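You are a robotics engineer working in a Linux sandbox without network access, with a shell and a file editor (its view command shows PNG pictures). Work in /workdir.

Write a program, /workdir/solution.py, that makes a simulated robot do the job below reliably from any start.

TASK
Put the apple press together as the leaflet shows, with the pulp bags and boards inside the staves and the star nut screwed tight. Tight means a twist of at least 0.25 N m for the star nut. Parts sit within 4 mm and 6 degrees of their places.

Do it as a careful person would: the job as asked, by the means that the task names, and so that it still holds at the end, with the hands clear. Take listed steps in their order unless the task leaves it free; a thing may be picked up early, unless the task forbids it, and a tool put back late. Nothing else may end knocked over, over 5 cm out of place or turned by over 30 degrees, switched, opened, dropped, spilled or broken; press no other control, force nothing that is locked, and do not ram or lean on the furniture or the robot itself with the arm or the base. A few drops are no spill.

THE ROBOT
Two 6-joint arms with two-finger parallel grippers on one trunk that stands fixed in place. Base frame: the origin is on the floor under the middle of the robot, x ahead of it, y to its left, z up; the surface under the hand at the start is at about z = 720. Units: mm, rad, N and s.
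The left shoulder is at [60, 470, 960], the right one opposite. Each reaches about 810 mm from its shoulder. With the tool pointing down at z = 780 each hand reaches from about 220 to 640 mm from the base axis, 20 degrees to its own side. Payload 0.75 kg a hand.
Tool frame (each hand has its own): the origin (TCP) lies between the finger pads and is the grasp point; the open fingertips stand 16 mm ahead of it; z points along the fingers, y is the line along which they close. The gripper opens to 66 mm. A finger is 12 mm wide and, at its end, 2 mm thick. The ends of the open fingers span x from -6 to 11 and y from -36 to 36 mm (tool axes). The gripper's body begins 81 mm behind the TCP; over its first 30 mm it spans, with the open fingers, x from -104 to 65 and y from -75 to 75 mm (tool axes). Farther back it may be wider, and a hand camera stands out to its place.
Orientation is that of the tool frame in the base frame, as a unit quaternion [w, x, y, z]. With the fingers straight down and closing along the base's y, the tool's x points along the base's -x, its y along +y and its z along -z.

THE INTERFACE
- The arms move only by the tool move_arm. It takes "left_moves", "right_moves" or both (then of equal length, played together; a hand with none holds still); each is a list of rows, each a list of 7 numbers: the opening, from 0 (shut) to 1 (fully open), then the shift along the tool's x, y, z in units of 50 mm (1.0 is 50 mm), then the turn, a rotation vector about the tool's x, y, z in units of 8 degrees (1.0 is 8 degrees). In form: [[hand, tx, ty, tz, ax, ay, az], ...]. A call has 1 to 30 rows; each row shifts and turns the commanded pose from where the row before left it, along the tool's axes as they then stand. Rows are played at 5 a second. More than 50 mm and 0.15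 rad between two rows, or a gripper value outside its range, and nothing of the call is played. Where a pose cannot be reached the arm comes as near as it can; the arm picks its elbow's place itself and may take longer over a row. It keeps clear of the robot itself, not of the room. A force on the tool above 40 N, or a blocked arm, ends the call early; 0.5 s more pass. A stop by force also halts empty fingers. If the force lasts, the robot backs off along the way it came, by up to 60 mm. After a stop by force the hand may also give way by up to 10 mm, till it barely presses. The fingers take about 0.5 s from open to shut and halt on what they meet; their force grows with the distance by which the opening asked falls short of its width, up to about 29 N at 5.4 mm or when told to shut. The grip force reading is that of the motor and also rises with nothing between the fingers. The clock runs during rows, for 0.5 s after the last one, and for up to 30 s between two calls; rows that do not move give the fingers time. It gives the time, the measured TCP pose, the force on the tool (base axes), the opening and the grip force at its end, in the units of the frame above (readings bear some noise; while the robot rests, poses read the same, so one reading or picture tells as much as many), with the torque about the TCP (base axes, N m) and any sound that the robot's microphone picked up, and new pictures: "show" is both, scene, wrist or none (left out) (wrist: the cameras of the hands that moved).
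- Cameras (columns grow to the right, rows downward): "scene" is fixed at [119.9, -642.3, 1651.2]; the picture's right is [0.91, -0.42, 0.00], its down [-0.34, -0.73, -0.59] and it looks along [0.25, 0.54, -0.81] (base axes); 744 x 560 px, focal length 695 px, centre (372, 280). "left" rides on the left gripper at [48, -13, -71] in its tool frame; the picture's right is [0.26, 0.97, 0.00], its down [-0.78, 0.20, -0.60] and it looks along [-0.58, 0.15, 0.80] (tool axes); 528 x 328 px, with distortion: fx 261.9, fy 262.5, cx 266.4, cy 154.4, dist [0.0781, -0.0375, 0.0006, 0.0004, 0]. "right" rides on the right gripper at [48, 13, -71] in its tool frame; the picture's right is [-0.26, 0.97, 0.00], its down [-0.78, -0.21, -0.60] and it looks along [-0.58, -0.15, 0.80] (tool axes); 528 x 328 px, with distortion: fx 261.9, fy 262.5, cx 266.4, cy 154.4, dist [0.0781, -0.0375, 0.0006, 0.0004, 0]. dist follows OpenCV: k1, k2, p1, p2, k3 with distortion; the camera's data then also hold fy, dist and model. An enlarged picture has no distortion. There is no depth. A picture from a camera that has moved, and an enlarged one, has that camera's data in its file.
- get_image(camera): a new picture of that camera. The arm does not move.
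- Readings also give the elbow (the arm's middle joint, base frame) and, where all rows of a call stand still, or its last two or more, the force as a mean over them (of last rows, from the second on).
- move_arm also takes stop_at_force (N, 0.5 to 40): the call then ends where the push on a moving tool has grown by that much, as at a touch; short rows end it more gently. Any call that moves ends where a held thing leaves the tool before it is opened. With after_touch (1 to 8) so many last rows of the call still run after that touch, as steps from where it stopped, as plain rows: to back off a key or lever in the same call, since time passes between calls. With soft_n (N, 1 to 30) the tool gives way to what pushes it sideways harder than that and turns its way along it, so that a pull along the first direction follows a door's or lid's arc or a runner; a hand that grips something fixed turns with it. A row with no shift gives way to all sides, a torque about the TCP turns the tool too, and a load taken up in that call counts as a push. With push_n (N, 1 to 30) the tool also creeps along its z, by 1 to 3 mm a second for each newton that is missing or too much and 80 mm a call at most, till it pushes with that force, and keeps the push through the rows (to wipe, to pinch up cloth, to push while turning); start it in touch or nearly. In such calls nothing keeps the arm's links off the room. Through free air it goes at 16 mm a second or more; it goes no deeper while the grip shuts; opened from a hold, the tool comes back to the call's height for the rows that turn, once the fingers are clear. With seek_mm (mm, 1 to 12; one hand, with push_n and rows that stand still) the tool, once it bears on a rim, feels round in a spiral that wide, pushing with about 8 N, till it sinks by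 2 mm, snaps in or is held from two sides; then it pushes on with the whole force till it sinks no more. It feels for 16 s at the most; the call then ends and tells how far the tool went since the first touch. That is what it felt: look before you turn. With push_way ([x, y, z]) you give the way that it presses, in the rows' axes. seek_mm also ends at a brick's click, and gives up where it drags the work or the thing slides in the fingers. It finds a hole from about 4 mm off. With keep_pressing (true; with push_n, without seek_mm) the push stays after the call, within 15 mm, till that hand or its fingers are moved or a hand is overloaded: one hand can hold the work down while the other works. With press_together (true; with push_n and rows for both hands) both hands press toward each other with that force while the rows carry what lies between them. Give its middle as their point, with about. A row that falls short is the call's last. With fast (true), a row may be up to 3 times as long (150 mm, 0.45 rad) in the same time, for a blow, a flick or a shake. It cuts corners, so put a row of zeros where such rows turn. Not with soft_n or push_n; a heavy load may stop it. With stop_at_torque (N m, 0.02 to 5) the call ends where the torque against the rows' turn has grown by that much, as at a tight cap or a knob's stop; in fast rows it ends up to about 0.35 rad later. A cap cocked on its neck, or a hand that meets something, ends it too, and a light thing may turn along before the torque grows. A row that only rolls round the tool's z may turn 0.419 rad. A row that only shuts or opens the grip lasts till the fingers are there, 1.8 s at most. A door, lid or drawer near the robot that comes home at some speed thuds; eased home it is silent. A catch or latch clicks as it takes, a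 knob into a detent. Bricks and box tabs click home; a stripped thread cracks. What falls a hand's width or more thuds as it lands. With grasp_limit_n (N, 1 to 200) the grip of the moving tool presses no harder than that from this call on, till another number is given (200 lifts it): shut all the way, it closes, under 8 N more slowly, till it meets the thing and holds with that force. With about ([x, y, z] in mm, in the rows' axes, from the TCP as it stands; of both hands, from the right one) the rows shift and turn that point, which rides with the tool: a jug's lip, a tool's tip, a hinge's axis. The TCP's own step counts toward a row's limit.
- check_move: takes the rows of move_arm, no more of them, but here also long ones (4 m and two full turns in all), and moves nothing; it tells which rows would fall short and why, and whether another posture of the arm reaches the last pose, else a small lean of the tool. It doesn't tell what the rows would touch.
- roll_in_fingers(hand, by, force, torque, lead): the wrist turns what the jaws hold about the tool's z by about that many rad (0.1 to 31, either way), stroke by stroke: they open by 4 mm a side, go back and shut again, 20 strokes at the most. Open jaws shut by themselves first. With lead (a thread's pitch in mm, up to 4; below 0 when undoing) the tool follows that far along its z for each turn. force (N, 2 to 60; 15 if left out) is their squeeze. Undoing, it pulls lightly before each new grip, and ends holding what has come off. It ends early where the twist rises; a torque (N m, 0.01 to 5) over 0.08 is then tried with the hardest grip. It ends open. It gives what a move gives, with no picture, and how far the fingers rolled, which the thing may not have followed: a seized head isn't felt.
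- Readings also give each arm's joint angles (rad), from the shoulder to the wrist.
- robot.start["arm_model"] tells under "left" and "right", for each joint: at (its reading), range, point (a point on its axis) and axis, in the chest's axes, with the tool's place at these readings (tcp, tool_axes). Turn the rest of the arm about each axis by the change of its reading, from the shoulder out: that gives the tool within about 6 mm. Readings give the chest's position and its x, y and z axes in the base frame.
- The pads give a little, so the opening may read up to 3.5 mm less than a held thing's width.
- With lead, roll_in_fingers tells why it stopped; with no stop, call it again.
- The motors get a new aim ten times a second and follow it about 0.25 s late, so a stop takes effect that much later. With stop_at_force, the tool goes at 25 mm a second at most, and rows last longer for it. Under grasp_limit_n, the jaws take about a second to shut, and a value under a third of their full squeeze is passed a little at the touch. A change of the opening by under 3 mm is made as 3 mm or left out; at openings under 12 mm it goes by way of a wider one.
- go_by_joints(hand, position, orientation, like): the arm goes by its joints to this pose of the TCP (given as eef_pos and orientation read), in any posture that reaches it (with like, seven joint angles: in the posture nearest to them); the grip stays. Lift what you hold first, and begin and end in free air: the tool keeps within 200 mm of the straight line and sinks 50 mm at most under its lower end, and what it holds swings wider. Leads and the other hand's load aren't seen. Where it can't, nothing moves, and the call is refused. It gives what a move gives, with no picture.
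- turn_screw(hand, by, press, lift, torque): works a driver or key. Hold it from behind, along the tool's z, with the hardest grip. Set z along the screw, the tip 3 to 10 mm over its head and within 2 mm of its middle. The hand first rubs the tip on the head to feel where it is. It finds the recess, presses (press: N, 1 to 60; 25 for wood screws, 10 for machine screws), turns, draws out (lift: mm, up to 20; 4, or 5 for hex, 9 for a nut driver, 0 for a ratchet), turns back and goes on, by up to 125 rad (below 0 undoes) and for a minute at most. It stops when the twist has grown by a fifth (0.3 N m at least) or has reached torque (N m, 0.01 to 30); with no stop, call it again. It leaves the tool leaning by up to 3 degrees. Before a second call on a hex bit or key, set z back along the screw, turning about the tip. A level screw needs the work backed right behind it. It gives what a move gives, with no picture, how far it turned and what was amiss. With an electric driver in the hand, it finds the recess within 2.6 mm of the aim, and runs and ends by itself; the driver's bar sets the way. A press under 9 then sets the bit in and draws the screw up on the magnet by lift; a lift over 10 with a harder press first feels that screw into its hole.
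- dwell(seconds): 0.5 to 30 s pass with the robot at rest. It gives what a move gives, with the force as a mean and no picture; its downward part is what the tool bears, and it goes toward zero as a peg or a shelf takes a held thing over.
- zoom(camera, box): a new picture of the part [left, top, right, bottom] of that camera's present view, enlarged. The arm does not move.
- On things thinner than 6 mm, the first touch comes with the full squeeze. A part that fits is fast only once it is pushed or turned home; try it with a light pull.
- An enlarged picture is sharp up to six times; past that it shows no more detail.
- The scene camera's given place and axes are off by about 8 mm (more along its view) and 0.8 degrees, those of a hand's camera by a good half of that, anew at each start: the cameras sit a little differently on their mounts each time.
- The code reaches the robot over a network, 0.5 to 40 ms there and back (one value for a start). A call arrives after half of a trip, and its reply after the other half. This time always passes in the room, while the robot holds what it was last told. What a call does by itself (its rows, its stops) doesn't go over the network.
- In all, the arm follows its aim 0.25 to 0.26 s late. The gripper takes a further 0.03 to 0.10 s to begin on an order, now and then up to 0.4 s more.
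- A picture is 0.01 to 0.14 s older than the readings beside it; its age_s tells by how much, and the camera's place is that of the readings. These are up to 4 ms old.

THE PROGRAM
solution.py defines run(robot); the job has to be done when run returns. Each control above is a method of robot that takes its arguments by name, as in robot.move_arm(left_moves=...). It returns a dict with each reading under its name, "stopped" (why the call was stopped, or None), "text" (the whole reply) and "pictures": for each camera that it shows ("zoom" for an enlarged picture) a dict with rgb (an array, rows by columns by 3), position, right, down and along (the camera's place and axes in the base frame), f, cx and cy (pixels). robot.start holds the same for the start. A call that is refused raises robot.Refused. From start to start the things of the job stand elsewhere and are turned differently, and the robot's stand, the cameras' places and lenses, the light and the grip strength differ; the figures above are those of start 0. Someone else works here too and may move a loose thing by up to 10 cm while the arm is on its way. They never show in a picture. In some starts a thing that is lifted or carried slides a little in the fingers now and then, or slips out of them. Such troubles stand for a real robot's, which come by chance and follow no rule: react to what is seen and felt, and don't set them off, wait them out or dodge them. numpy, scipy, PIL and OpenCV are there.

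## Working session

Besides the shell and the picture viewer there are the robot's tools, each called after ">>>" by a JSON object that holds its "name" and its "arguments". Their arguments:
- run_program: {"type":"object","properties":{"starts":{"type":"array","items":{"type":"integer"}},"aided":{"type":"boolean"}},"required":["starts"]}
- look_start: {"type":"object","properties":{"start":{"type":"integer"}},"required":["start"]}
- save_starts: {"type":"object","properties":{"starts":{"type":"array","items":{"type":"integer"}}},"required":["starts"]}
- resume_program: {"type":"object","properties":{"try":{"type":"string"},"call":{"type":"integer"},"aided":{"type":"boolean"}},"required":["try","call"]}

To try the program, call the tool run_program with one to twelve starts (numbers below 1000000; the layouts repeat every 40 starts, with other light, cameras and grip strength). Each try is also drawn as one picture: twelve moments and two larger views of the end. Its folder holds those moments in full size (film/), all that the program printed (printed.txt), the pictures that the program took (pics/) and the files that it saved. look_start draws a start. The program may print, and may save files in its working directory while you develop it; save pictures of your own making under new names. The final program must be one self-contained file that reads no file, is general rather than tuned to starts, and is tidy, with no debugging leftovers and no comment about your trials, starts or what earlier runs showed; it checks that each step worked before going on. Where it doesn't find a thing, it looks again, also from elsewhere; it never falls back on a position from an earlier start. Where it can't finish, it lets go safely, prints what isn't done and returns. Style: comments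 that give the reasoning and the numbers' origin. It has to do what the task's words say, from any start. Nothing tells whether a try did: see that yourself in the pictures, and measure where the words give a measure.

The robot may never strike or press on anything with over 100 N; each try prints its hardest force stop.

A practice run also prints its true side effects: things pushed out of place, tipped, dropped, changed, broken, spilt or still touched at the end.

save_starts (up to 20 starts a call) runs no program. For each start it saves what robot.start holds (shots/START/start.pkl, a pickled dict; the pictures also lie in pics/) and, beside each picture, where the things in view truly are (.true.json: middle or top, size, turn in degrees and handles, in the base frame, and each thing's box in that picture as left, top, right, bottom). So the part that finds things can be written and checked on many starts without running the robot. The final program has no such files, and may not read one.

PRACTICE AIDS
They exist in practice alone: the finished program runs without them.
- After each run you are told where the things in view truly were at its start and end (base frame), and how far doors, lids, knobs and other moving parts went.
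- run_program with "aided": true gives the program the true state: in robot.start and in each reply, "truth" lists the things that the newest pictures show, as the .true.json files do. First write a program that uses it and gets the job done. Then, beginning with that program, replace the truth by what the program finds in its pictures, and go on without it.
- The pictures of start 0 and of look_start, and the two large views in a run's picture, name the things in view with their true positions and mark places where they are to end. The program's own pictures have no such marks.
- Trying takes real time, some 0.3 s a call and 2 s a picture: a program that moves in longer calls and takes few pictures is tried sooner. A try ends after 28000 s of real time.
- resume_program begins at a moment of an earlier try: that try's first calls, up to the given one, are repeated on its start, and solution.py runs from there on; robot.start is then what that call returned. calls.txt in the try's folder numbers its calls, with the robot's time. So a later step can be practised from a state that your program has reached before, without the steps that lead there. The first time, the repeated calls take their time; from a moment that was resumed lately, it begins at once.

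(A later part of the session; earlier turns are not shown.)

View /tmp/v.png

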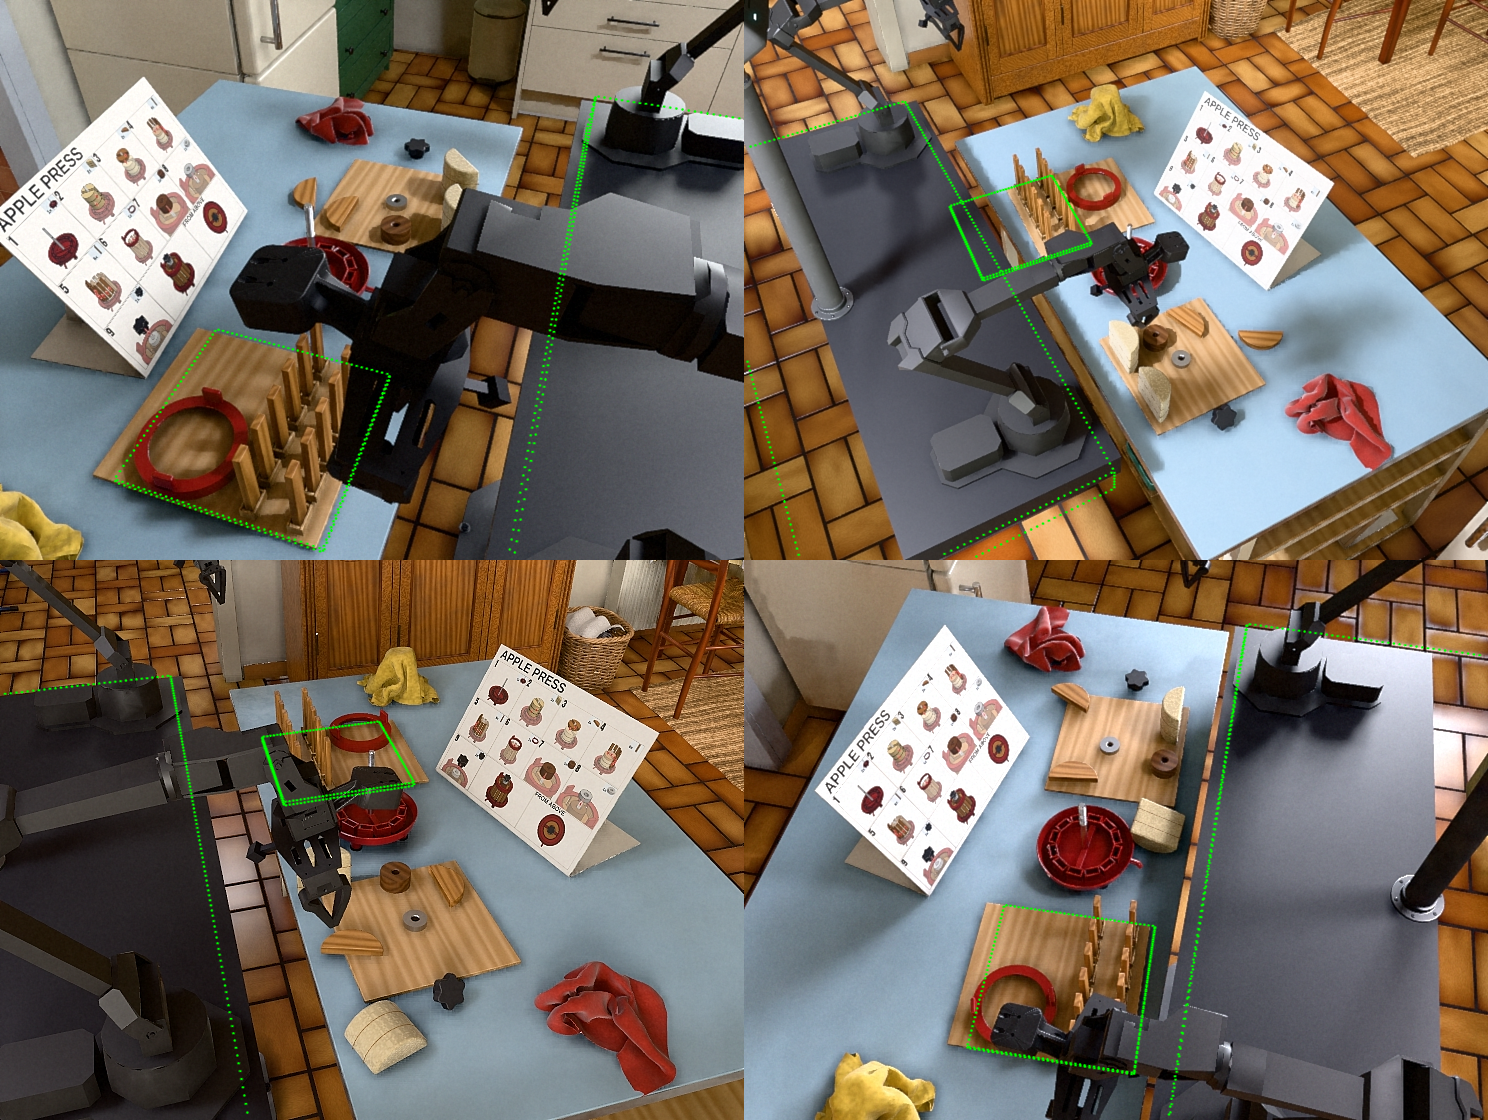

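```bash
cd /workdir; cat src/p10_geometry.py src/p15_bodies.py src/p20_kinematics.py src/p30_shapes.py
```

```text
import math
import numpy as np
import cv2
from scipy import ndimage
from scipy.spatial.transform import Rotation

# ---------------------------------------------------------------- geometry
# A pose is a 4 x 4 matrix, in mm.  Angles are in rad unless a name says deg.

X, Y, Z = np.eye(3)
rad = math.radians


def unit(v):
    return np.asarray(v, float) / np.linalg.norm(v)


def rot(v):
    """Rotation matrix of a rotation vector."""
    x, y, z = (float(c) for c in v)
    a = math.sqrt(x * x + y * y + z * z)
    if a < 1e-12:
        return np.eye(3)
    k = np.array([[0, -z, y], [z, 0, -x], [-y, x, 0]]) / a
    return np.eye(3) + math.sin(a) * k + (1 - math.cos(a)) * k @ k


def rotvec(R):
    return Rotation.from_matrix(R[:3, :3]).as_rotvec()


def pose(p=(0, 0, 0), R=None):
    T = np.eye(4)
    T[:3, 3] = p
    if R is not None:
        T[:3, :3] = R
    return T


def shift(x=0.0, y=0.0, z=0.0):
    return pose((x, y, z))


def turn(axis, angle):
    return pose(R=rot(axis * angle))


def inv(T):
    return pose(-T[:3, :3].T @ T[:3, 3], T[:3, :3].T)


def apply(T, points):
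    return np.asarray(points, float) @ T[:3, :3].T + T[:3, 3]


def nudged(T, d):
    """T shifted by d[:3] and turned by d[3:] about its own origin, in the outer axes."""
    return pose(T[:3, 3] + d[:3], rot(d[3:]) @ T[:3, :3])


def difference(A, B):
    """The six numbers that nudge B onto A."""
    return np.r_[A[:3, 3] - B[:3, 3], rotvec(A[:3, :3] @ B[:3, :3].T)]


def apart(A, B):
    """Distance (mm) and angle (degrees) between two poses."""
    d = difference(A, B)
    return np.linalg.norm(d[:3]), math.degrees(np.linalg.norm(d[3:]))


def heading(T):
    return math.atan2(T[1, 0], T[0, 0])


def lean(T):
    """Degrees between a pose's z axis and the vertical."""
    return math.degrees(math.acos(np.clip(T[2, 2], -1, 1)))


def wrap(angle, period=2 * math.pi):
    return (angle + period / 2) % period - period / 2


def skew(v):
    return np.array([[0, -v[2], v[1]], [v[2], 0, -v[0]], [-v[1], v[0], 0]])


def adjoint(T):
    """Takes a small motion (shift, turn) in a pose's own axes to the same motion about the outer origin."""
    R = T[:3, :3]
    return np.block([[R, skew(T[:3, 3]) @ R], [np.zeros((3, 3)), R]])


def moved(T, d):
    """T after the small motion d (shift, turn) in its own axes."""
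    return T @ pose(d[:3], rot(d[3:6]))


# ------------------------------------------------------------------ bodies

def loft(rings, closed=False):
    """Four-cornered faces between successive rings of points (each counterclockwise, bottom up)."""
    a = np.array(rings, float)
    if not closed:
        first, last = (np.broadcast_to(r.mean(0), r.shape)[None] for r in (a[0], a[-1]))
        a = np.concatenate([first, a, last])
    else:
        a = np.concatenate([a, a[:1]])
    b = np.roll(a, -1, 1)
    return np.stack([a[:-1], b[:-1], b[1:], a[1:]], 2).reshape(-1, 4, 3)


def ring(outline, z):
    outline = np.asarray(outline, float)
    return np.c_[outline, np.full(len(outline), z)]


def circle(r, n=32):
    a = np.arange(n) * 2 * math.pi / n
    return r * np.c_[np.cos(a), np.sin(a)]


def oblong(x0, x1, y0, y1):
    return np.array([[x1, y0], [x1, y1], [x0, y1], [x0, y0]], float)


def rectangle(dx, dy):
    return oblong(-dx / 2, dx / 2, -dy / 2, dy / 2)


def lathe(profile, n=32, closed=False):
    return loft([ring(circle(r, n), z) for r, z in profile], closed)


def prism(outline, z0, z1):
    return loft([ring(outline, z0), ring(outline, z1)])


def box(x0, x1, y0, y1, z0, z1):
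    return prism(oblong(x0, x1, y0, y1), z0, z1)


def face_normals(quads):
    """Unit normals of the faces that have an area, and which those are."""
    normals = np.cross(quads[:, 2] - quads[:, 0], quads[:, 3] - quads[:, 1])
    size = np.linalg.norm(normals, axis=1)
    return normals[size > 1e-6] / size[size > 1e-6, None], size > 1e-6


class Mesh:
    """What a camera sees of a rigid thing: its faces, and points along its edges with the two faces at each."""

    def __init__(self, *solids, spacing=3.0):
        quads = np.concatenate(solids)
        self.normals, real = face_normals(quads)
        self.quads = quads[real]
        owner = np.concatenate([np.full(len(s), k) for k, s in enumerate(solids)])[real]
        self.corners = np.unique(self.quads.reshape(-1, 3), axis=0)
        self.middle = (self.corners.min(0) + self.corners.max(0)) / 2
        self.radius = np.linalg.norm(self.corners - self.middle, axis=1).max()
        waiting, samples = {}, []
        for face, quad in enumerate(np.round(self.quads, 4) + 0.0):
            for a, b in zip(quad, np.roll(quad, -1, 0)):
                other = waiting.pop((owner[face], b.tobytes(), a.tobytes()), None)
                length = np.linalg.norm(b - a)
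                if other is None:
                    waiting[owner[face], a.tobytes(), b.tobytes()] = face
                elif length > 0.3 and self.normals[face] @ self.normals[other] < 0.9999:
                    n = max(1, round(length / spacing))
                    samples += [[*(a + (b - a) * (k + 0.5) / n), *((b - a) / length), length / n,
                                 *self.normals[face], *self.normals[other]] for k in range(n)]
        s = np.array(samples)
        self.points, self.tangents, self.lengths = s[:, :3], s[:, 3:6], s[:, 6]
        self.side_a, self.side_b = s[:, 7:10], s[:, 10:]
        # Faces that meet at under 32 degrees stand for a smooth surface: they show only as an outline.
        self.sharp = (self.side_a * self.side_b).sum(1) < 0.85
        both = self.side_a + self.side_b
        self.outward = both / (np.linalg.norm(both, axis=1, keepdims=True) + 1e-9)

    def edges_from(self, eye):
        """Indices of the edge points that face an eye, and whether each lies on the outline."""
        a, b = (((eye - self.points) * side).sum(1) > 0 for side in (self.side_a, self.side_b))
        shown = np.flatnonzero((a != b) | (self.sharp & a))
        return shown, (a != b)[shown]


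def hidden(points, bodies):
    """Which points (seen from the origin) lie behind a face of one of the (body, pose) pairs."""
    out = np.zeros(len(points), bool)
    rays = points.astype(np.float32)
    lengths = np.linalg.norm(points, axis=1)
    for body, T in bodies:
        middle = apply(T, body.middle)
        along = np.clip(points @ middle / lengths, 0, lengths)
        near = np.flatnonzero((middle @ middle - 2 * along * (points @ middle) / lengths + along ** 2
                               < body.radius ** 2) & ~out)
        if len(near):
            quads, normals = apply(T, body.quads), body.normals @ T[:3, :3].T
            level = (normals * quads[:, 0]).sum(1)
            quads, normals, level = (a[level < 0] for a in (quads, normals, level))
            sides = np.cross(np.roll(quads, -1, 1), quads).astype(np.float32)
            hit = normals.astype(np.float32) @ rays[near].T < (level - 0.15)[:, None]
            for k in range(4):
                hit &= sides[:, k] @ rays[near].T >= 0
            out[near] = hit.any(0)
    return out


def directions(vectors, most):
    """Up to `most` distinct directions among the vectors, the longest first."""
    kept = []
    for v in sorted(vectors, key=lambda v: -v @ v):
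        if v @ v > 1e-6 and len(kept) < most and all(abs(unit(v) @ k) < 0.999 for k in kept):
            kept.append(unit(v))
    return np.array(kept)


class Solid(Mesh):
    """A convex piece of a thing or of the robot, for working out clearances."""

    def __init__(self, quads):
        super().__init__(quads, spacing=1000.0)
        self.axes = directions(self.normals, 30)
        self.edges = directions(self.tangents * self.lengths[:, None], 7)


class Placed:
    """Solids at their poses, with upright boxes round them to pass over the distant ones quickly."""

    def __init__(self, pairs):
        self.pairs = pairs
        self.corners = [apply(T, s.corners) for s, T in pairs]
        self.low = np.array([c.min(0) for c in self.corners]).reshape(-1, 3)
        self.high = np.array([c.max(0) for c in self.corners]).reshape(-1, 3)

    def gap(self, other, enough):
        """The least distance to another set (below 0: overlap), or `enough` if it is more than that."""
        boxes = np.maximum(self.low[:, None] - other.high, other.low - self.high[:, None]).max(2)
        for i, j in zip(*np.nonzero(boxes < enough)):
            (a, A), (b, B) = self.pairs[i], other.pairs[j]
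            # Two convex solids are parted along a face's normal or across two edges, if at all.
            u, v = a.edges @ A[:3, :3].T, b.edges @ B[:3, :3].T
            across = (u[:, None, [1, 2, 0]] * v[:, [2, 0, 1]] - u[:, None, [2, 0, 1]] * v[:, [1, 2, 0]]).reshape(-1, 3)
            across /= np.sqrt((across ** 2).sum(1, keepdims=True)) + 1e-9
            axes = np.concatenate([a.axes @ A[:3, :3].T, b.axes @ B[:3, :3].T, across]).T
            p, q = self.corners[i] @ axes, other.corners[j] @ axes
            parted = np.maximum(p.min(0) - q.max(0), q.min(0) - p.max(0))[(axes ** 2).sum(0) > 0.9].max()
            enough = min(enough, max(parted, boxes[i, j]))
        return enough


# -------------------------------------------------------------- kinematics
# Link lengths and ranges are those of robot.start["arm_model"], turned back to zero angles.
# Joints: waist, shoulder, elbow, forearm roll, wrist pitch, tool roll.  The left arm's three
# roll axes point the other way; `sign` is -1 for it and +1 for the right arm.

LINKS = np.array([[0, 0, 0], [0, 0, 0], [59.55, 0, 300], [0, 0, 200], [0, 0, 100], [0, 0, 104.7]])
TCP_BEYOND_ROLL = 95.0
WRIST_TO_TCP = 199.7
Q_LOW = np.array([-1.9, -1.2, 0.42, -2.6, 0.22, -2.93])     # inside the ranges, and off the stretched
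Q_HIGH = np.array([1.9, 1.17, 2.9, 2.6, 2.1, 2.93])         # elbow and the straight wrist
# (link, kg, centre of mass): typical of this class of arm; only the proportions matter.
MASSES = [(1, 0.79, (21, 0, 226)), (2, 0.32, (0, 0, 106)), (3, 0.41, (0, 0, 51)),
          (4, 0.12, (-10, 0, 47)), (5, 0.84, (-17, 0, 5))]


def shoulder(sign):
    return np.array([60.0, -470.0 * sign, 960.0])


def link_frames(sign, q):
    """Poses of the six links and, last, of the tool, for angles of shape (..., 6)."""
    q = np.asarray(q, float)
    T = pose(shoulder(sign))
    frames = []
    for j in range(6):
        a, b, angle = (0, 1, sign * q[..., j]) if j in (0, 3, 5) else (2, 0, q[..., j])
        step = np.tile(pose(LINKS[j]), q.shape[:-1] + (1, 1))
        step[..., a, a] = step[..., b, b] = np.cos(angle)
        step[..., b, a] = np.sin(angle)
        step[..., a, b] = -np.sin(angle)
        T = T @ step
        frames.append(T)
    return frames + [T @ shift(z=TCP_BEYOND_ROLL)]


def forward(sign, q):
    return link_frames(sign, q)[-1]


def joint_twists(sign, q):
    """6 x 6: the tool's twist about the base origin (shift, turn) for a unit turn of each joint."""
    frames = link_frames(sign, q)
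    axes = [sign * F[:3, 2] if j in (0, 3, 5) else F[:3, 1] for j, F in enumerate(frames[:6])]
    return np.array([np.r_[skew(F[:3, 3]) @ a, a] for F, a in zip(frames, axes)]).T


def weight_torques(sign, q):
    """Torque (N m) of the arm's own weight about each joint."""
    frames, twists = link_frames(sign, q), joint_twists(sign, q)
    torques = np.zeros(6)
    for link, kg, centre in MASSES:
        x, y, _ = apply(frames[link], centre)
        torques[:link + 1] -= 9.81e-3 * kg * (twists[2] + y * twists[3] - x * twists[4])[:link + 1]
    return torques


def inverse(sign, T):
    """Joint angles (elbow up, wrist bent down) for tool poses of shape (..., 4, 4)."""
    w = T[..., :3, 3] - WRIST_TO_TCP * T[..., :3, 2] - shoulder(sign)
    upper, crank = math.hypot(59.55, 300), math.atan2(59.55, 300)
    bend = np.arccos(np.clip(((w ** 2).sum(-1) - upper ** 2 - 300 ** 2) / (600 * upper), -1, 1))
    q = np.zeros(w.shape[:-1] + (6,))
    q[..., 0] = sign * np.arctan2(w[..., 1], w[..., 0])
    q[..., 1] = (np.arctan2(np.hypot(w[..., 0], w[..., 1]), w[..., 2]) - crank
                 - np.arctan2(300 * np.sin(bend), upper + 300 * np.cos(bend)))
    q[..., 2] = bend + crank
    M = np.swapaxes(link_frames(sign, q)[2][..., :3, :3], -1, -2) @ T[..., :3, :3]
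    q[..., 3] = sign * np.arctan2(M[..., 1, 2], M[..., 0, 2])
    q[..., 4] = np.arccos(np.clip(M[..., 2, 2], -1, 1))
    q[..., 5] = sign * np.arctan2(M[..., 2, 1], -M[..., 2, 0])
    return q


# ------------------------------------------------------------------ shapes
# Sizes are those of the parts themselves, measured in calibrated close-up pictures.  A part's origin
# is the middle of its underside as it stands in the finished press (the pan's: on the table).

TABLE = 720.0           # table top, from the robot's description
BOARD_TOP = 729.0       # the parts are laid out on and beside two 9 mm work boards
FLOOR = 30.0            # the pan's floor, over the table
POCKET_RADIUS = 61.0    # twelve pockets, every 30 degrees from the rib
POCKET_TOP = 48.5
SPINDLE_TOP = 180.0
STAVE_LENGTH = 120.0


class Kind:
    """A sort of thing: its look (mesh, colour), the convex solids that it fills, and the ways it can lie.

    Each of `rests` is (turn about x, turn about z before that, turn after which it looks the same), in degrees.
    """

    def __init__(self, name, colour, rests, faces, solids=None, spacing=3.0):
        self.name, self.colour = name, colour
        self.mesh = Mesh(*faces, spacing=spacing)
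        self.solids = [Solid(s) for s in (faces if solids is None else solids)]
        self.rests = []
        for over, round_z, period in rests:
            T = turn(X, rad(over)) @ turn(Z, rad(round_z))
            x, y, _ = apply(T, self.mesh.middle)
            self.rests.append((shift(-x, -y, -apply(T, self.mesh.corners)[:, 2].min()) @ T, rad(period)))


def half_round(r, flat, n):
    a = np.linspace(math.asin(flat / r), math.pi - math.asin(flat / r), n)
    return r * np.c_[np.cos(a), np.sin(a)]


def bored_disc(r, height):
    return lathe([(r, 0), (r, height), (8.7, height), (6.7, height - 2), (6.7, 0)], 32, closed=True)


def pan_kind():
    inner, outer = rectangle(10.5, 22.5), rectangle(17.5, 29.6)
    pocket = loft([ring(outer, FLOOR), ring(outer, POCKET_TOP), ring(inner, POCKET_TOP), ring(inner, FLOOR)], True)
    faces = [lathe([(87, 24), (91.2, 45.8), (90.7, 45.8), (84.5, FLOOR)], 48),
             lathe([(6, FLOOR), (6, SPINDLE_TOP - 1), (5, SPINDLE_TOP)], 16), box(-51.5, 51.5, -6, 6, FLOOR, 36.2)]
    faces += [apply(turn(Z, rad(30 * k)) @ shift(POCKET_RADIUS), pocket) for k in range(12)]
    solids = [lathe([(94, 0), (94, POCKET_TOP)], 16), lathe([(6.2, FLOOR), (6.2, SPINDLE_TOP)], 12),
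              box(-8, 8, -116, -90, 0, 40)]
    return Kind("pan", "red", [(0, 0, 180)], faces + [prism(circle(0.4, 3), 0, 1)], solids)


def hoop_kind():
    """A skirt that goes round the staves, a rim that lies on them, and two lugs on its x axis."""
    lugs = [box(x - 3.5, x + 3.5, -12.5, 12.5, 20, 45) for x in (66, -66)]
    band = lathe([(72.5, 0), (72.5, 20), (55, 20), (55, 17), (69, 17), (69, 0)], 48, closed=True)
    sectors = [apply(turn(Z, rad(30 * k)), prism([[73, -19.5], [73, 19.5], [54, 14.5], [54, -14.5]], 0, 20))
               for k in range(12)]
    return Kind("hoop", "red", [(0, 0, 180)], [band] + lugs, sectors + lugs)


def nut_kind():
    a = np.arange(36) * rad(10)
    star = ((24.5 + 3.7 * np.cos(6 * a)) * np.array([np.cos(a), np.sin(a)])).T
    hub = lathe([(14, 0), (14, 14)], 16)
    return Kind("nut", "black", [(0, 0, 60), (180, 0, 60), (90, 0, 360), (53, 0, 360)],
                [prism(star, 14, 28), hub], [prism(star[::6], 14, 28), hub], spacing=2.0)


PAN, HOOP, NUT = pan_kind(), hoop_kind(), nut_kind()
STAVE = Kind("stave", "oak", [(90, 90, 180), (90, 0, 180)], [box(-5, 5, -11, 11, 0, STAVE_LENGTH)], spacing=2.5)
BAG = Kind("bag", "cream", [(0, 0, 360), (90, 0, 180)], [prism(half_round(50, 9, 21), 0, 85)],
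           [prism(half_round(50, 9, 11), 0, 85)])
BOARD = Kind("board", "oak", [(0, 0, 360)], [prism(half_round(52, 8, 21), 0, 16)],
             [prism(half_round(52, 8, 11), 0, 16)])
BLOCK = Kind("block", "walnut", [(0, 0, 1), (90, 0, 180)], [bored_disc(28, 28.5)], [prism(circle(28, 16), 0, 28.5)])
WASHER = Kind("washer", "grey", [(0, 0, 1)], [bored_disc(21, 12)], [prism(circle(21, 16), 0, 12)])

# The staves wait in two rows of six sockets.
SOCKETS = [shift(x, y) for x in (-31, 31) for y in range(-110, 111, 44)]
RACK = Kind("rack", "oak", [(0, 0, 180)], [apply(T, STAVE.mesh.quads) for T in SOCKETS], spacing=5.0)
MAT = Kind("work board", "oak", [(0, 0, 90)], [prism(rectangle(270, 270), 0, BOARD_TOP - TABLE)], spacing=6.0)


def finger(side):
    sections = [(-75, -21, 21, 6, 27), (-43, -27, 27, 5, 27), (16, -2, 8, 0, 1.5)]     # z, x from, to, y from, to
    return Solid(loft([ring(oblong(x0, x1, *sorted((side * y0, side * y1))), z) for z, x0, x1, y0, y1 in sections]))


FULL_OPENING = 66.0
FINGERS = [finger(1), finger(-1)]
# In the tool's axes: the fingers' rail, the gripper's body, and the housings on either side of it.
PALM = [Solid(b) for b in (box(-20, 20, -75, 75, -100, -73), box(-40, 30, -38, 38, -175, -90),
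                           box(-118, -30, -24, 24, -140, -92))]
CAMERA_HOUSING = Solid(box(20, 63, -27, 27, -100, -72))
# In the axes of the links: turret, upper arm, the two halves of the forearm, wrist.
LIMBS = [Solid(b) for b in (box(-50, 50, -62, 62, -127, 35), box(-30, 75, -52, 52, 0, 325),
                            box(-30, 30, -50, 50, -20, 200), box(-30, 30, -38, 38, 0, 115),
                            box(-25, 25, -36, 36, -20, 50))]


def hand_solids(T, opening):
    fingers = [(f, T @ shift(y=side * opening / 2)) for f, side in zip(FINGERS, (1, -1))]
    return fingers + [(s, T) for s in PALM + [CAMERA_HOUSING]]


def arm_solids(frames, opening):
    return hand_solids(frames[-1], opening) + list(zip(LIMBS[1:], frames[1:]))
```

```bash
cd /workdir; cat src/p40_belief.py src/p45_pictures.py
```

```text
# ------------------------------------------------------------------ belief
# The arms and cameras are some millimetres and degrees from where they read, anew at each start, while a
# stave has under a millimetre of play in its pocket.  So one Kalman filter holds the errors of both arms,
# all three cameras and every thing, and each picture of anything known corrects them all.

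class Belief:
    """Covariance of all errors.  Each owner keeps its own values and takes corrections by correct()."""

    def __init__(self):
        self.P = np.zeros((0, 0))
        self.owners = []

    def join(self, owner, spread):
        n = len(self.P)
        self.P = np.pad(self.P, (0, len(spread)))
        self.owners.append(owner)
        block = slice(n, n + len(spread))
        self.restart(block, np.diag(np.square(spread)))
        return block

    def restart(self, block, covariance):
        self.P[block, :] = self.P[:, block] = 0
        self.P[block, block] = covariance

    def fade(self, block, keep, spread):
        """Keep so much of what is known of these errors; the rest is drawn anew."""
        self.P[block, :] *= keep[:, None]
        self.P[:, block] *= keep
        self.P[block, block] += np.diag(np.square(spread) * (1 - keep ** 2))

    def learn(self, A, noise, H, b):
        """Take in evidence (information H, gradient b) on the quantities A @ errors + noise."""
        PA = self.P @ A.T
        gain = PA @ np.linalg.inv(np.eye(len(b)) + H @ (A @ PA + noise))
        self.P -= gain @ H @ PA.T
        self.P = (self.P + self.P.T) / 2
        correction = gain @ b
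        for owner in self.owners:
            owner.correct(correction[owner.block])


def spread(mm, deg):
    """Six standard deviations, from one or three each for shift and turn."""
    return np.r_[np.broadcast_to(mm, 3), np.radians(np.broadcast_to(deg, 3))]


class Thing:
    """A thing in the room, or in a hand (then `local` is its pose in that hand's axes)."""

    def __init__(self, belief, kind, T, doubt):
        self.belief, self.kind, self.local, self.holder = belief, kind, T, None
        self.block = belief.join(self, doubt)
        self.seated = False

    @property
    def T(self):
        return self.local if self.holder is None else self.holder.tool @ self.local

    def correct(self, d):
        self.local = moved(self.local, d)

    def put(self, T, doubt, holder=None):
        """Believe it anew at T, give or take `doubt` (six deviations in its own axes, about its middle)."""
        self.holder = holder
        self.local = T if holder is None else inv(holder.tool) @ T
        self.belief.restart(self.block, 0)
        self.loosen(doubt, shift(*self.kind.mesh.middle))

    def loosen(self, doubt, about):
        """Allow that it has moved by `doubt` in the frame `about` (given in the thing's axes)."""
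        A = adjoint(about)
        self.belief.P[self.block, self.block] += A @ np.diag(np.square(doubt)) @ A.T

    def twist(self):
        """How its motion about the base origin depends on the errors."""
        A = np.zeros((6, len(self.belief.P))) if self.holder is None else self.holder.twist()
        A[:, self.block] = adjoint(self.T)
        return A

    def solids(self, T=None):
        T = self.T if T is None else T
        return [(s, T) for s in self.kind.solids]


def camera_pose(picture):
    u, _, v = np.linalg.svd(np.array([picture["right"], picture["down"], picture["along"]], float).T)
    return pose(picture["position"], u @ v)


class Camera:
    """The scene camera, or that of an arm (then `mount` is its pose in the tool's axes)."""

    def __init__(self, belief, name, picture, arm=None):
        self.belief, self.name, self.arm = belief, name, arm
        self.mount = camera_pose(picture) if arm is None else inv(arm.tool) @ camera_pose(picture)
        self.f, self.centre = picture["f"], np.array([picture["cx"], picture["cy"]], float)
        self.size = np.array(picture["rgb"].shape[1::-1])
        self.scale = 0.0
        # The mounts' errors as the robot's description gives them, and a little on the focal length.
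        self.doubt = np.r_[spread((8, 8, 14), 0.9) if arm is None else spread((3.5, 3.5, 7), 0.4), 0.003]
        self.block = belief.join(self, self.doubt)

    @property
    def T(self):
        return self.mount if self.arm is None else self.arm.tool @ self.mount

    def correct(self, d):
        self.mount = moved(self.mount, d)
        self.scale += d[6]

    def twist(self):
        A = np.zeros((6, len(self.belief.P))) if self.arm is None else self.arm.twist()
        A[:, self.block.start:self.block.stop - 1] = adjoint(self.T)
        return A


# ---------------------------------------------------------------- pictures

BINS = 8        # directions of edges that are told apart
# Each material's range of log(red / green), log(blue / green) and log(brightness), in sun and shade.
COLOURS = {"red": ((0.8, 9), (-9, 9), (0, 9)),
           "oak": ((0.25, 0.65), (-2.2, -0.42), (0, 9)),
           "walnut": ((0.28, 0.7), (-0.9, -0.18), (0, 4.55)),
           "cream": ((0.02, 0.24), (-0.75, -0.12), (3.8, 9)),
           "grey": ((-0.05, 0.12), (-0.2, 0.05), (3.9, 9)),
           "black": ((-0.12, 0.2), (-0.25, 0.18), (0, 4.45)),
           "white": ((-0.06, 0.12), (-0.16, 0.06), (4.8, 9)),
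           "yellow": ((0.0, 0.24), (-9, -0.8), (0, 9)),
           "blue": ((-0.4, -0.03), (-0.12, 0.3), (3.7, 9))}


class Picture:
    """An enlarged (and so undistorted) picture.  While `frozen` is None its camera has not moved since."""

    def __init__(self, camera, data, robot_solids):
        self.camera, self.rgb = camera, data["rgb"]
        self.given_f = data["f"]
        self.centre = np.array([data["cx"], data["cy"]], float) - 0.5     # pixel centres are whole numbers here
        self.size = np.array(self.rgb.shape[1::-1])
        self.robot_solids = robot_solids
        self.frozen = None
        self.maps = {}
        # The square root evens out the grain and the contrast between light and shade.
        self.image = cv2.GaussianBlur(np.sqrt(self.rgb.astype(np.float32) + 6), (0, 0), 0.8)

    @property
    def T(self):
        return self.camera.T if self.frozen is None else self.frozen

    @property
    def f(self):
        return self.given_f * (1 + self.camera.scale)

    def freeze(self):
        self.frozen = self.T
        return self

    def pixels(self, points):
        """Where points (in the camera's axes) show."""
        return points[..., :2] / np.maximum(points[..., 2:], 1.0) * self.f + self.centre

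    def shows(self, points, border=3):
        uv = self.pixels(points)
        return (points[..., 2] > 20) & ((uv > border) & (uv < self.size - 1 - border)).all(-1)

    def edge_maps(self, blur):
        """For each direction, how clearly (0 to about 1) an edge across it runs near each pixel."""
        if 0 not in self.maps:
            self.maps[0] = oriented_edges(self.image)
        if blur not in self.maps:
            self.maps[blur] = np.array([cv2.GaussianBlur(m, (0, 0), blur) for m in self.maps[0]]) * blur * 1.6
        return self.maps[blur]

    def colour_map(self, colour):
        """How well (0 to 1) each pixel fits a material."""
        if colour not in self.maps:
            r, g, b = np.moveaxis(2 * np.log(self.image), 2, 0)
            fits = 1
            for value, (low, high), soft in zip((r - g, b - g, (r + g + b) / 3), COLOURS[colour], (0.05, 0.08, 0.3)):
                fits = fits * np.clip(np.minimum(value - low, high - value) / soft + 0.7, 0, 1)
            self.maps[colour] = fits
        return self.maps[colour]

    def whole(self, uv):
        """Row and column of the pixels nearest to these places."""
        return tuple(np.clip(uv[..., i] + 0.5, 0, self.size[i] - 1).astype(np.int32) for i in (1, 0))

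    def edges_across(self, uv, normals, reach):
        """The four strongest edges within `reach` px along each normal: how far along, and how clear."""
        steps = np.arange(-reach - 1, reach + 1.01, 0.5)
        profile = 0
        for aside in (-1.5, 0, 1.5):
            at = ((uv + aside * normals[:, ::-1] * [-1, 1])[:, None] + steps[:, None] * normals[:, None])
            profile = profile + cv2.remap(self.image, at.astype(np.float32), None, cv2.INTER_LINEAR,
                                          borderMode=cv2.BORDER_REPLICATE)
        slope = np.linalg.norm(profile[:, 4:] - profile[:, :-4], axis=2) / 3
        before, at, after = slope[:, :-2], slope[:, 1:-1], slope[:, 2:]
        peaks = at * ((at > before) & (at >= after))
        places = steps[3:-3] + 0.25 * (after - before) / np.maximum(2 * at - after - before, 1e-6) * (peaks > 0)
        best = np.argsort(-peaks, 1)[:, :4]
        strength = np.take_along_axis(peaks, best, 1) ** 2
        return np.take_along_axis(places, best, 1), strength / (strength + 0.5)


def oriented_edges(image):
    """Thinned edges of a picture, sorted by the direction of their normal."""
    gx, gy = (cv2.Sobel(image, cv2.CV_32F, *d) / 4 for d in ((1, 0), (0, 1)))
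    xx, yy, xy = (cv2.GaussianBlur(p.sum(2), (0, 0), 0.7) for p in (gx * gx, gy * gy, gx * gy))
    energy = cv2.magnitude(xx - yy, 2 * xy)
    double = cv2.phase(xx - yy, 2 * xy)
    ridge = np.clip(2.2 * (energy / (cv2.GaussianBlur(energy, (0, 0), 2.0) + 1e-4) - 1), 0, 1)
    clarity = ridge * energy / (energy + 0.25)
    return np.array([clarity * np.maximum(np.cos(double - 2 * math.pi * k / BINS), 0) ** 3 for k in range(BINS)],
                    np.float32)


def direction_bins(normals):
    return np.round(np.arctan2(normals[..., 1], normals[..., 0]) * BINS / math.pi).astype(int) % BINS


class Outline:
    """The edges of a mesh at pose T that a picture should show, and how they move with the mesh."""

    def __init__(self, picture, mesh, T, others):
        view = inv(picture.T)
        C = view @ T
        index, self.outer = mesh.edges_from(inv(C)[:3, 3])
        points = apply(C, mesh.points[index])
        seen = picture.shows(points)
        seen[seen] = ~hidden(points[seen], [(mesh, C)] + [(body, view @ at) for body, at in others])
        index, points, self.outer = index[seen], points[seen], self.outer[seen]
        self.uv = picture.pixels(points)
        self.within = picture.pixels(points - 2.5 * mesh.outward[index] @ C[:3, :3].T)
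        along = (picture.pixels(points + 0.1 * mesh.tangents[index] @ C[:3, :3].T) - self.uv) * 10
        length = np.linalg.norm(along, axis=1) + 1e-9
        self.normals = along[:, ::-1] * [-1, 1] / length[:, None]
        # Points closer than 4 px tell the same; edges inside the outline are often faint.
        self.weights = np.minimum(1, length * mesh.lengths[index] / 4) * np.where(self.outer, 1.0, 0.6)
        slope = np.concatenate([np.broadcast_to(np.eye(2), (len(index), 2, 2)),
                                -(points[:, :2] / points[:, 2:])[..., None]], 2)
        slope = slope * (picture.f / points[:, 2])[:, None, None] @ C[:3, :3]
        # Pixels for each of: the mesh's shift and turn in its own axes, and the focal length's error.
        self.motion = np.concatenate([slope, np.cross(mesh.points[index][:, None], slope),
                                      (self.uv - picture.centre)[..., None]], 2)
        self.across = np.einsum("ni,nij->nj", self.normals, self.motion)


# What a picture's edges cannot tell, however many there are: the shapes are known only so well.
SHAPE_DOUBT = np.r_[spread(0.15, 0.08), 1e-4]
FROZEN_DOUBT = spread(1.0, 0.2)     # of a camera that has moved on since


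class Fit:
    """A thing's pose fitted to the edges in some pictures.  Nothing is believed until accept()."""

    def __init__(self, thing, pictures, others, seed=0):
        self.thing, self.pictures, self.others = thing, pictures, others
        self.mesh, self.start, belief = thing.kind.mesh, thing.T, thing.belief
        back = adjoint(inv(self.start))
        n = 7 * len(pictures)
        # Seven quantities for each picture: the thing's error as seen from that camera, and the lens's.
        self.A, self.noise = np.zeros((n, len(belief.P))), np.diag(np.tile(SHAPE_DOUBT ** 2, len(pictures)))
        for k, picture in enumerate(pictures):
            rows = slice(7 * k, 7 * k + 6)
            self.A[rows] = back @ thing.twist()
            if picture.frozen is None:
                self.A[rows] -= back @ picture.camera.twist()
                self.A[7 * k + 6, picture.camera.block.stop - 1] = 1
            else:
                B = adjoint(inv(self.start) @ picture.T)
                self.noise[rows, rows] += B @ np.diag(FROZEN_DOUBT ** 2) @ B.T
        self.prior = self.A @ belief.P @ self.A.T + self.noise
        self.root = np.linalg.cholesky(self.prior + 1e-12 * np.eye(n))
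        self.random = np.random.default_rng(seed)
        self.score = self.amount = self.colour = self.surprise = 0.0
        self.delta, self.H, self.b = np.zeros(n), np.zeros((n, n)), np.zeros(n)
        self.search()

    def outlines(self, delta):
        """Each picture's outline of the thing, were its errors these."""
        out = []
        for picture, d in zip(self.pictures, delta.reshape(-1, 7)):
            outline = Outline(picture, self.mesh, moved(self.start, d), self.others + picture.robot_solids)
            outline.uv = outline.uv + outline.motion[..., 6] * d[6]
            out.append(outline)
        return out

    def search(self):
        """Try many poses that the belief allows on blurred edges, then refine the few best."""
        outlines = self.outlines(self.delta)
        if sum(o.weights.sum() for o in outlines) < 8:
            return
        swing = max(np.sqrt(np.square(o.across @ self.root[7 * k:7 * k + 7]).sum(1).mean())
                    for k, o in enumerate(outlines) if len(o.uv))
        starts = [np.zeros(len(self.delta))]
        if swing > 1.5:
            starts = self.likely_poses(outlines, swing)
        best = max((self.refine(self.root @ z) for z in starts), key=lambda r: r[0])
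        _, self.delta, self.H, self.b, self.score, self.colour, self.amount = best
        self.surprise = np.linalg.norm(np.linalg.solve(self.root, self.delta))

    def likely_poses(self, outlines, swing):
        blur = 2 if swing < 7 else 4 if swing < 20 else 7
        slopes = np.concatenate([o.across @ self.root[7 * k:7 * k + 7] for k, o in enumerate(outlines)])
        strength, axes = np.linalg.eigh(slopes.T @ slopes / len(slopes))
        strength, axes = np.sqrt(strength[strength > 0.1]), axes[:, strength > 0.1]     # px for one deviation

        def merit(w, blur):
            total = 0
            for k, (picture, o) in enumerate(zip(self.pictures, outlines)):
                some = slice(None, None, len(o.uv) // 160 + 1)
                motion = (o.motion[some] @ self.root[7 * k:7 * k + 7] @ axes).astype(np.float32)
                shifts = np.swapaxes(motion @ w.T.astype(np.float32), 1, 2)
                rows, columns = picture.whole(o.uv[some, None].astype(np.float32) + shifts)
                found = picture.edge_maps(blur)[direction_bins(o.normals[some])[:, None], rows, columns]
                found += 0.3 * picture.colour_map(self.thing.kind.colour)[
                    picture.whole(o.within[some, None].astype(np.float32) + shifts)]
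                total = total + o.weights[some] @ found * some.step
            return total / sum(o.weights.sum() for o in outlines) - 0.004 * np.square(w).sum(1)

        def distinct(w, value, count, px):
            kept = []
            for i in np.argsort(-value)[:300]:
                if len(kept) < count and all(np.linalg.norm((w[i] - k) * strength) > px for k in kept):
                    kept.append(w[i])
            return np.array(kept)

        w = self.random.normal(size=(3000, len(strength))) * np.linspace(0, 2.5, 3000)[:, None] ** 0.5
        w = distinct(w, merit(w, blur), 8, 1.5 * blur)
        for step, blur in ((1.0 * blur, blur), (0.6 * blur, blur), (0.6 * blur, min(blur, 4)), (1.5, 2), (0.8, 2)):
            tries = w[:, None] + self.random.normal(size=(len(w), 60, w.shape[1])) * np.minimum(
                step / strength / 1.5, 0.7) * np.linspace(0, 1.5, 60)[:, None]
            value = merit(tries.reshape(-1, w.shape[1]), blur).reshape(len(w), 60)
            w, value = tries[np.arange(len(w)), value.argmax(1)], value.max(1)
        good = value > value.max() - 0.1
        return list(distinct(w[good], value[good], 3, 2.5) @ axes.T)

    def refine(self, delta):
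        """Pull the outline onto the nearest edges, with a narrowing sense of what is near."""
        n = len(delta)
        for widths in ((3.0, 2.4, 2.0, 1.6), (1.6, 1.2, 1.0, 0.9, 0.9)):
            outlines, base = self.outlines(delta), delta
            found = [p.edges_across(o.uv, o.normals, math.ceil(2.5 * widths[0])) if len(o.uv) else None
                     for p, o in zip(self.pictures, outlines)]
            for width in widths:
                H, b, matched = np.zeros((n, n)), np.zeros(n), 0.0
                for k, (o, edges) in enumerate(zip(outlines, found)):
                    if edges is not None:
                        rows = slice(7 * k, 7 * k + 7)
                        miss = edges[0] - (o.across @ (delta - base)[rows])[:, None]
                        chance = edges[1] * np.exp(-0.5 * (miss / (1.3 * width)) ** 2)
                        total = chance.sum(1) + 1e-9
                        weight = o.weights * total / (total + 0.15)
                        matched += weight.sum()
                        # Neighbouring points err alike, so each counts as a fifth.
                        weighted = o.across.T * (0.2 * weight / width ** 2)
                        H[rows, rows] = weighted @ o.across
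                        b[rows] = weighted @ ((chance * miss).sum(1) / total + o.across @ delta[rows])
                delta = self.prior @ np.linalg.solve(np.eye(n) + H @ self.prior, b)
        amount = sum(o.weights.sum() for o in outlines)
        score = matched / max(amount, 8)
        colour = sum(o.weights @ p.colour_map(self.thing.kind.colour)[p.whole(o.within)]
                     for p, o in zip(self.pictures, outlines)) / max(amount, 8)
        unlikely = np.square(np.linalg.solve(self.root, delta)).sum()
        return score + 0.4 * colour - 0.003 * unlikely, delta, H, b, score, colour, amount

    @property
    def T(self):
        """The pose that accept() would lead to."""
        P = self.thing.belief.P
        gain = P[self.thing.block] @ self.A.T @ np.linalg.inv(np.eye(len(self.b)) + self.H @ self.prior)
        return moved(self.start, gain @ self.b)

    def accept(self):
        self.thing.belief.learn(self.A, self.noise, self.H, self.b)
```

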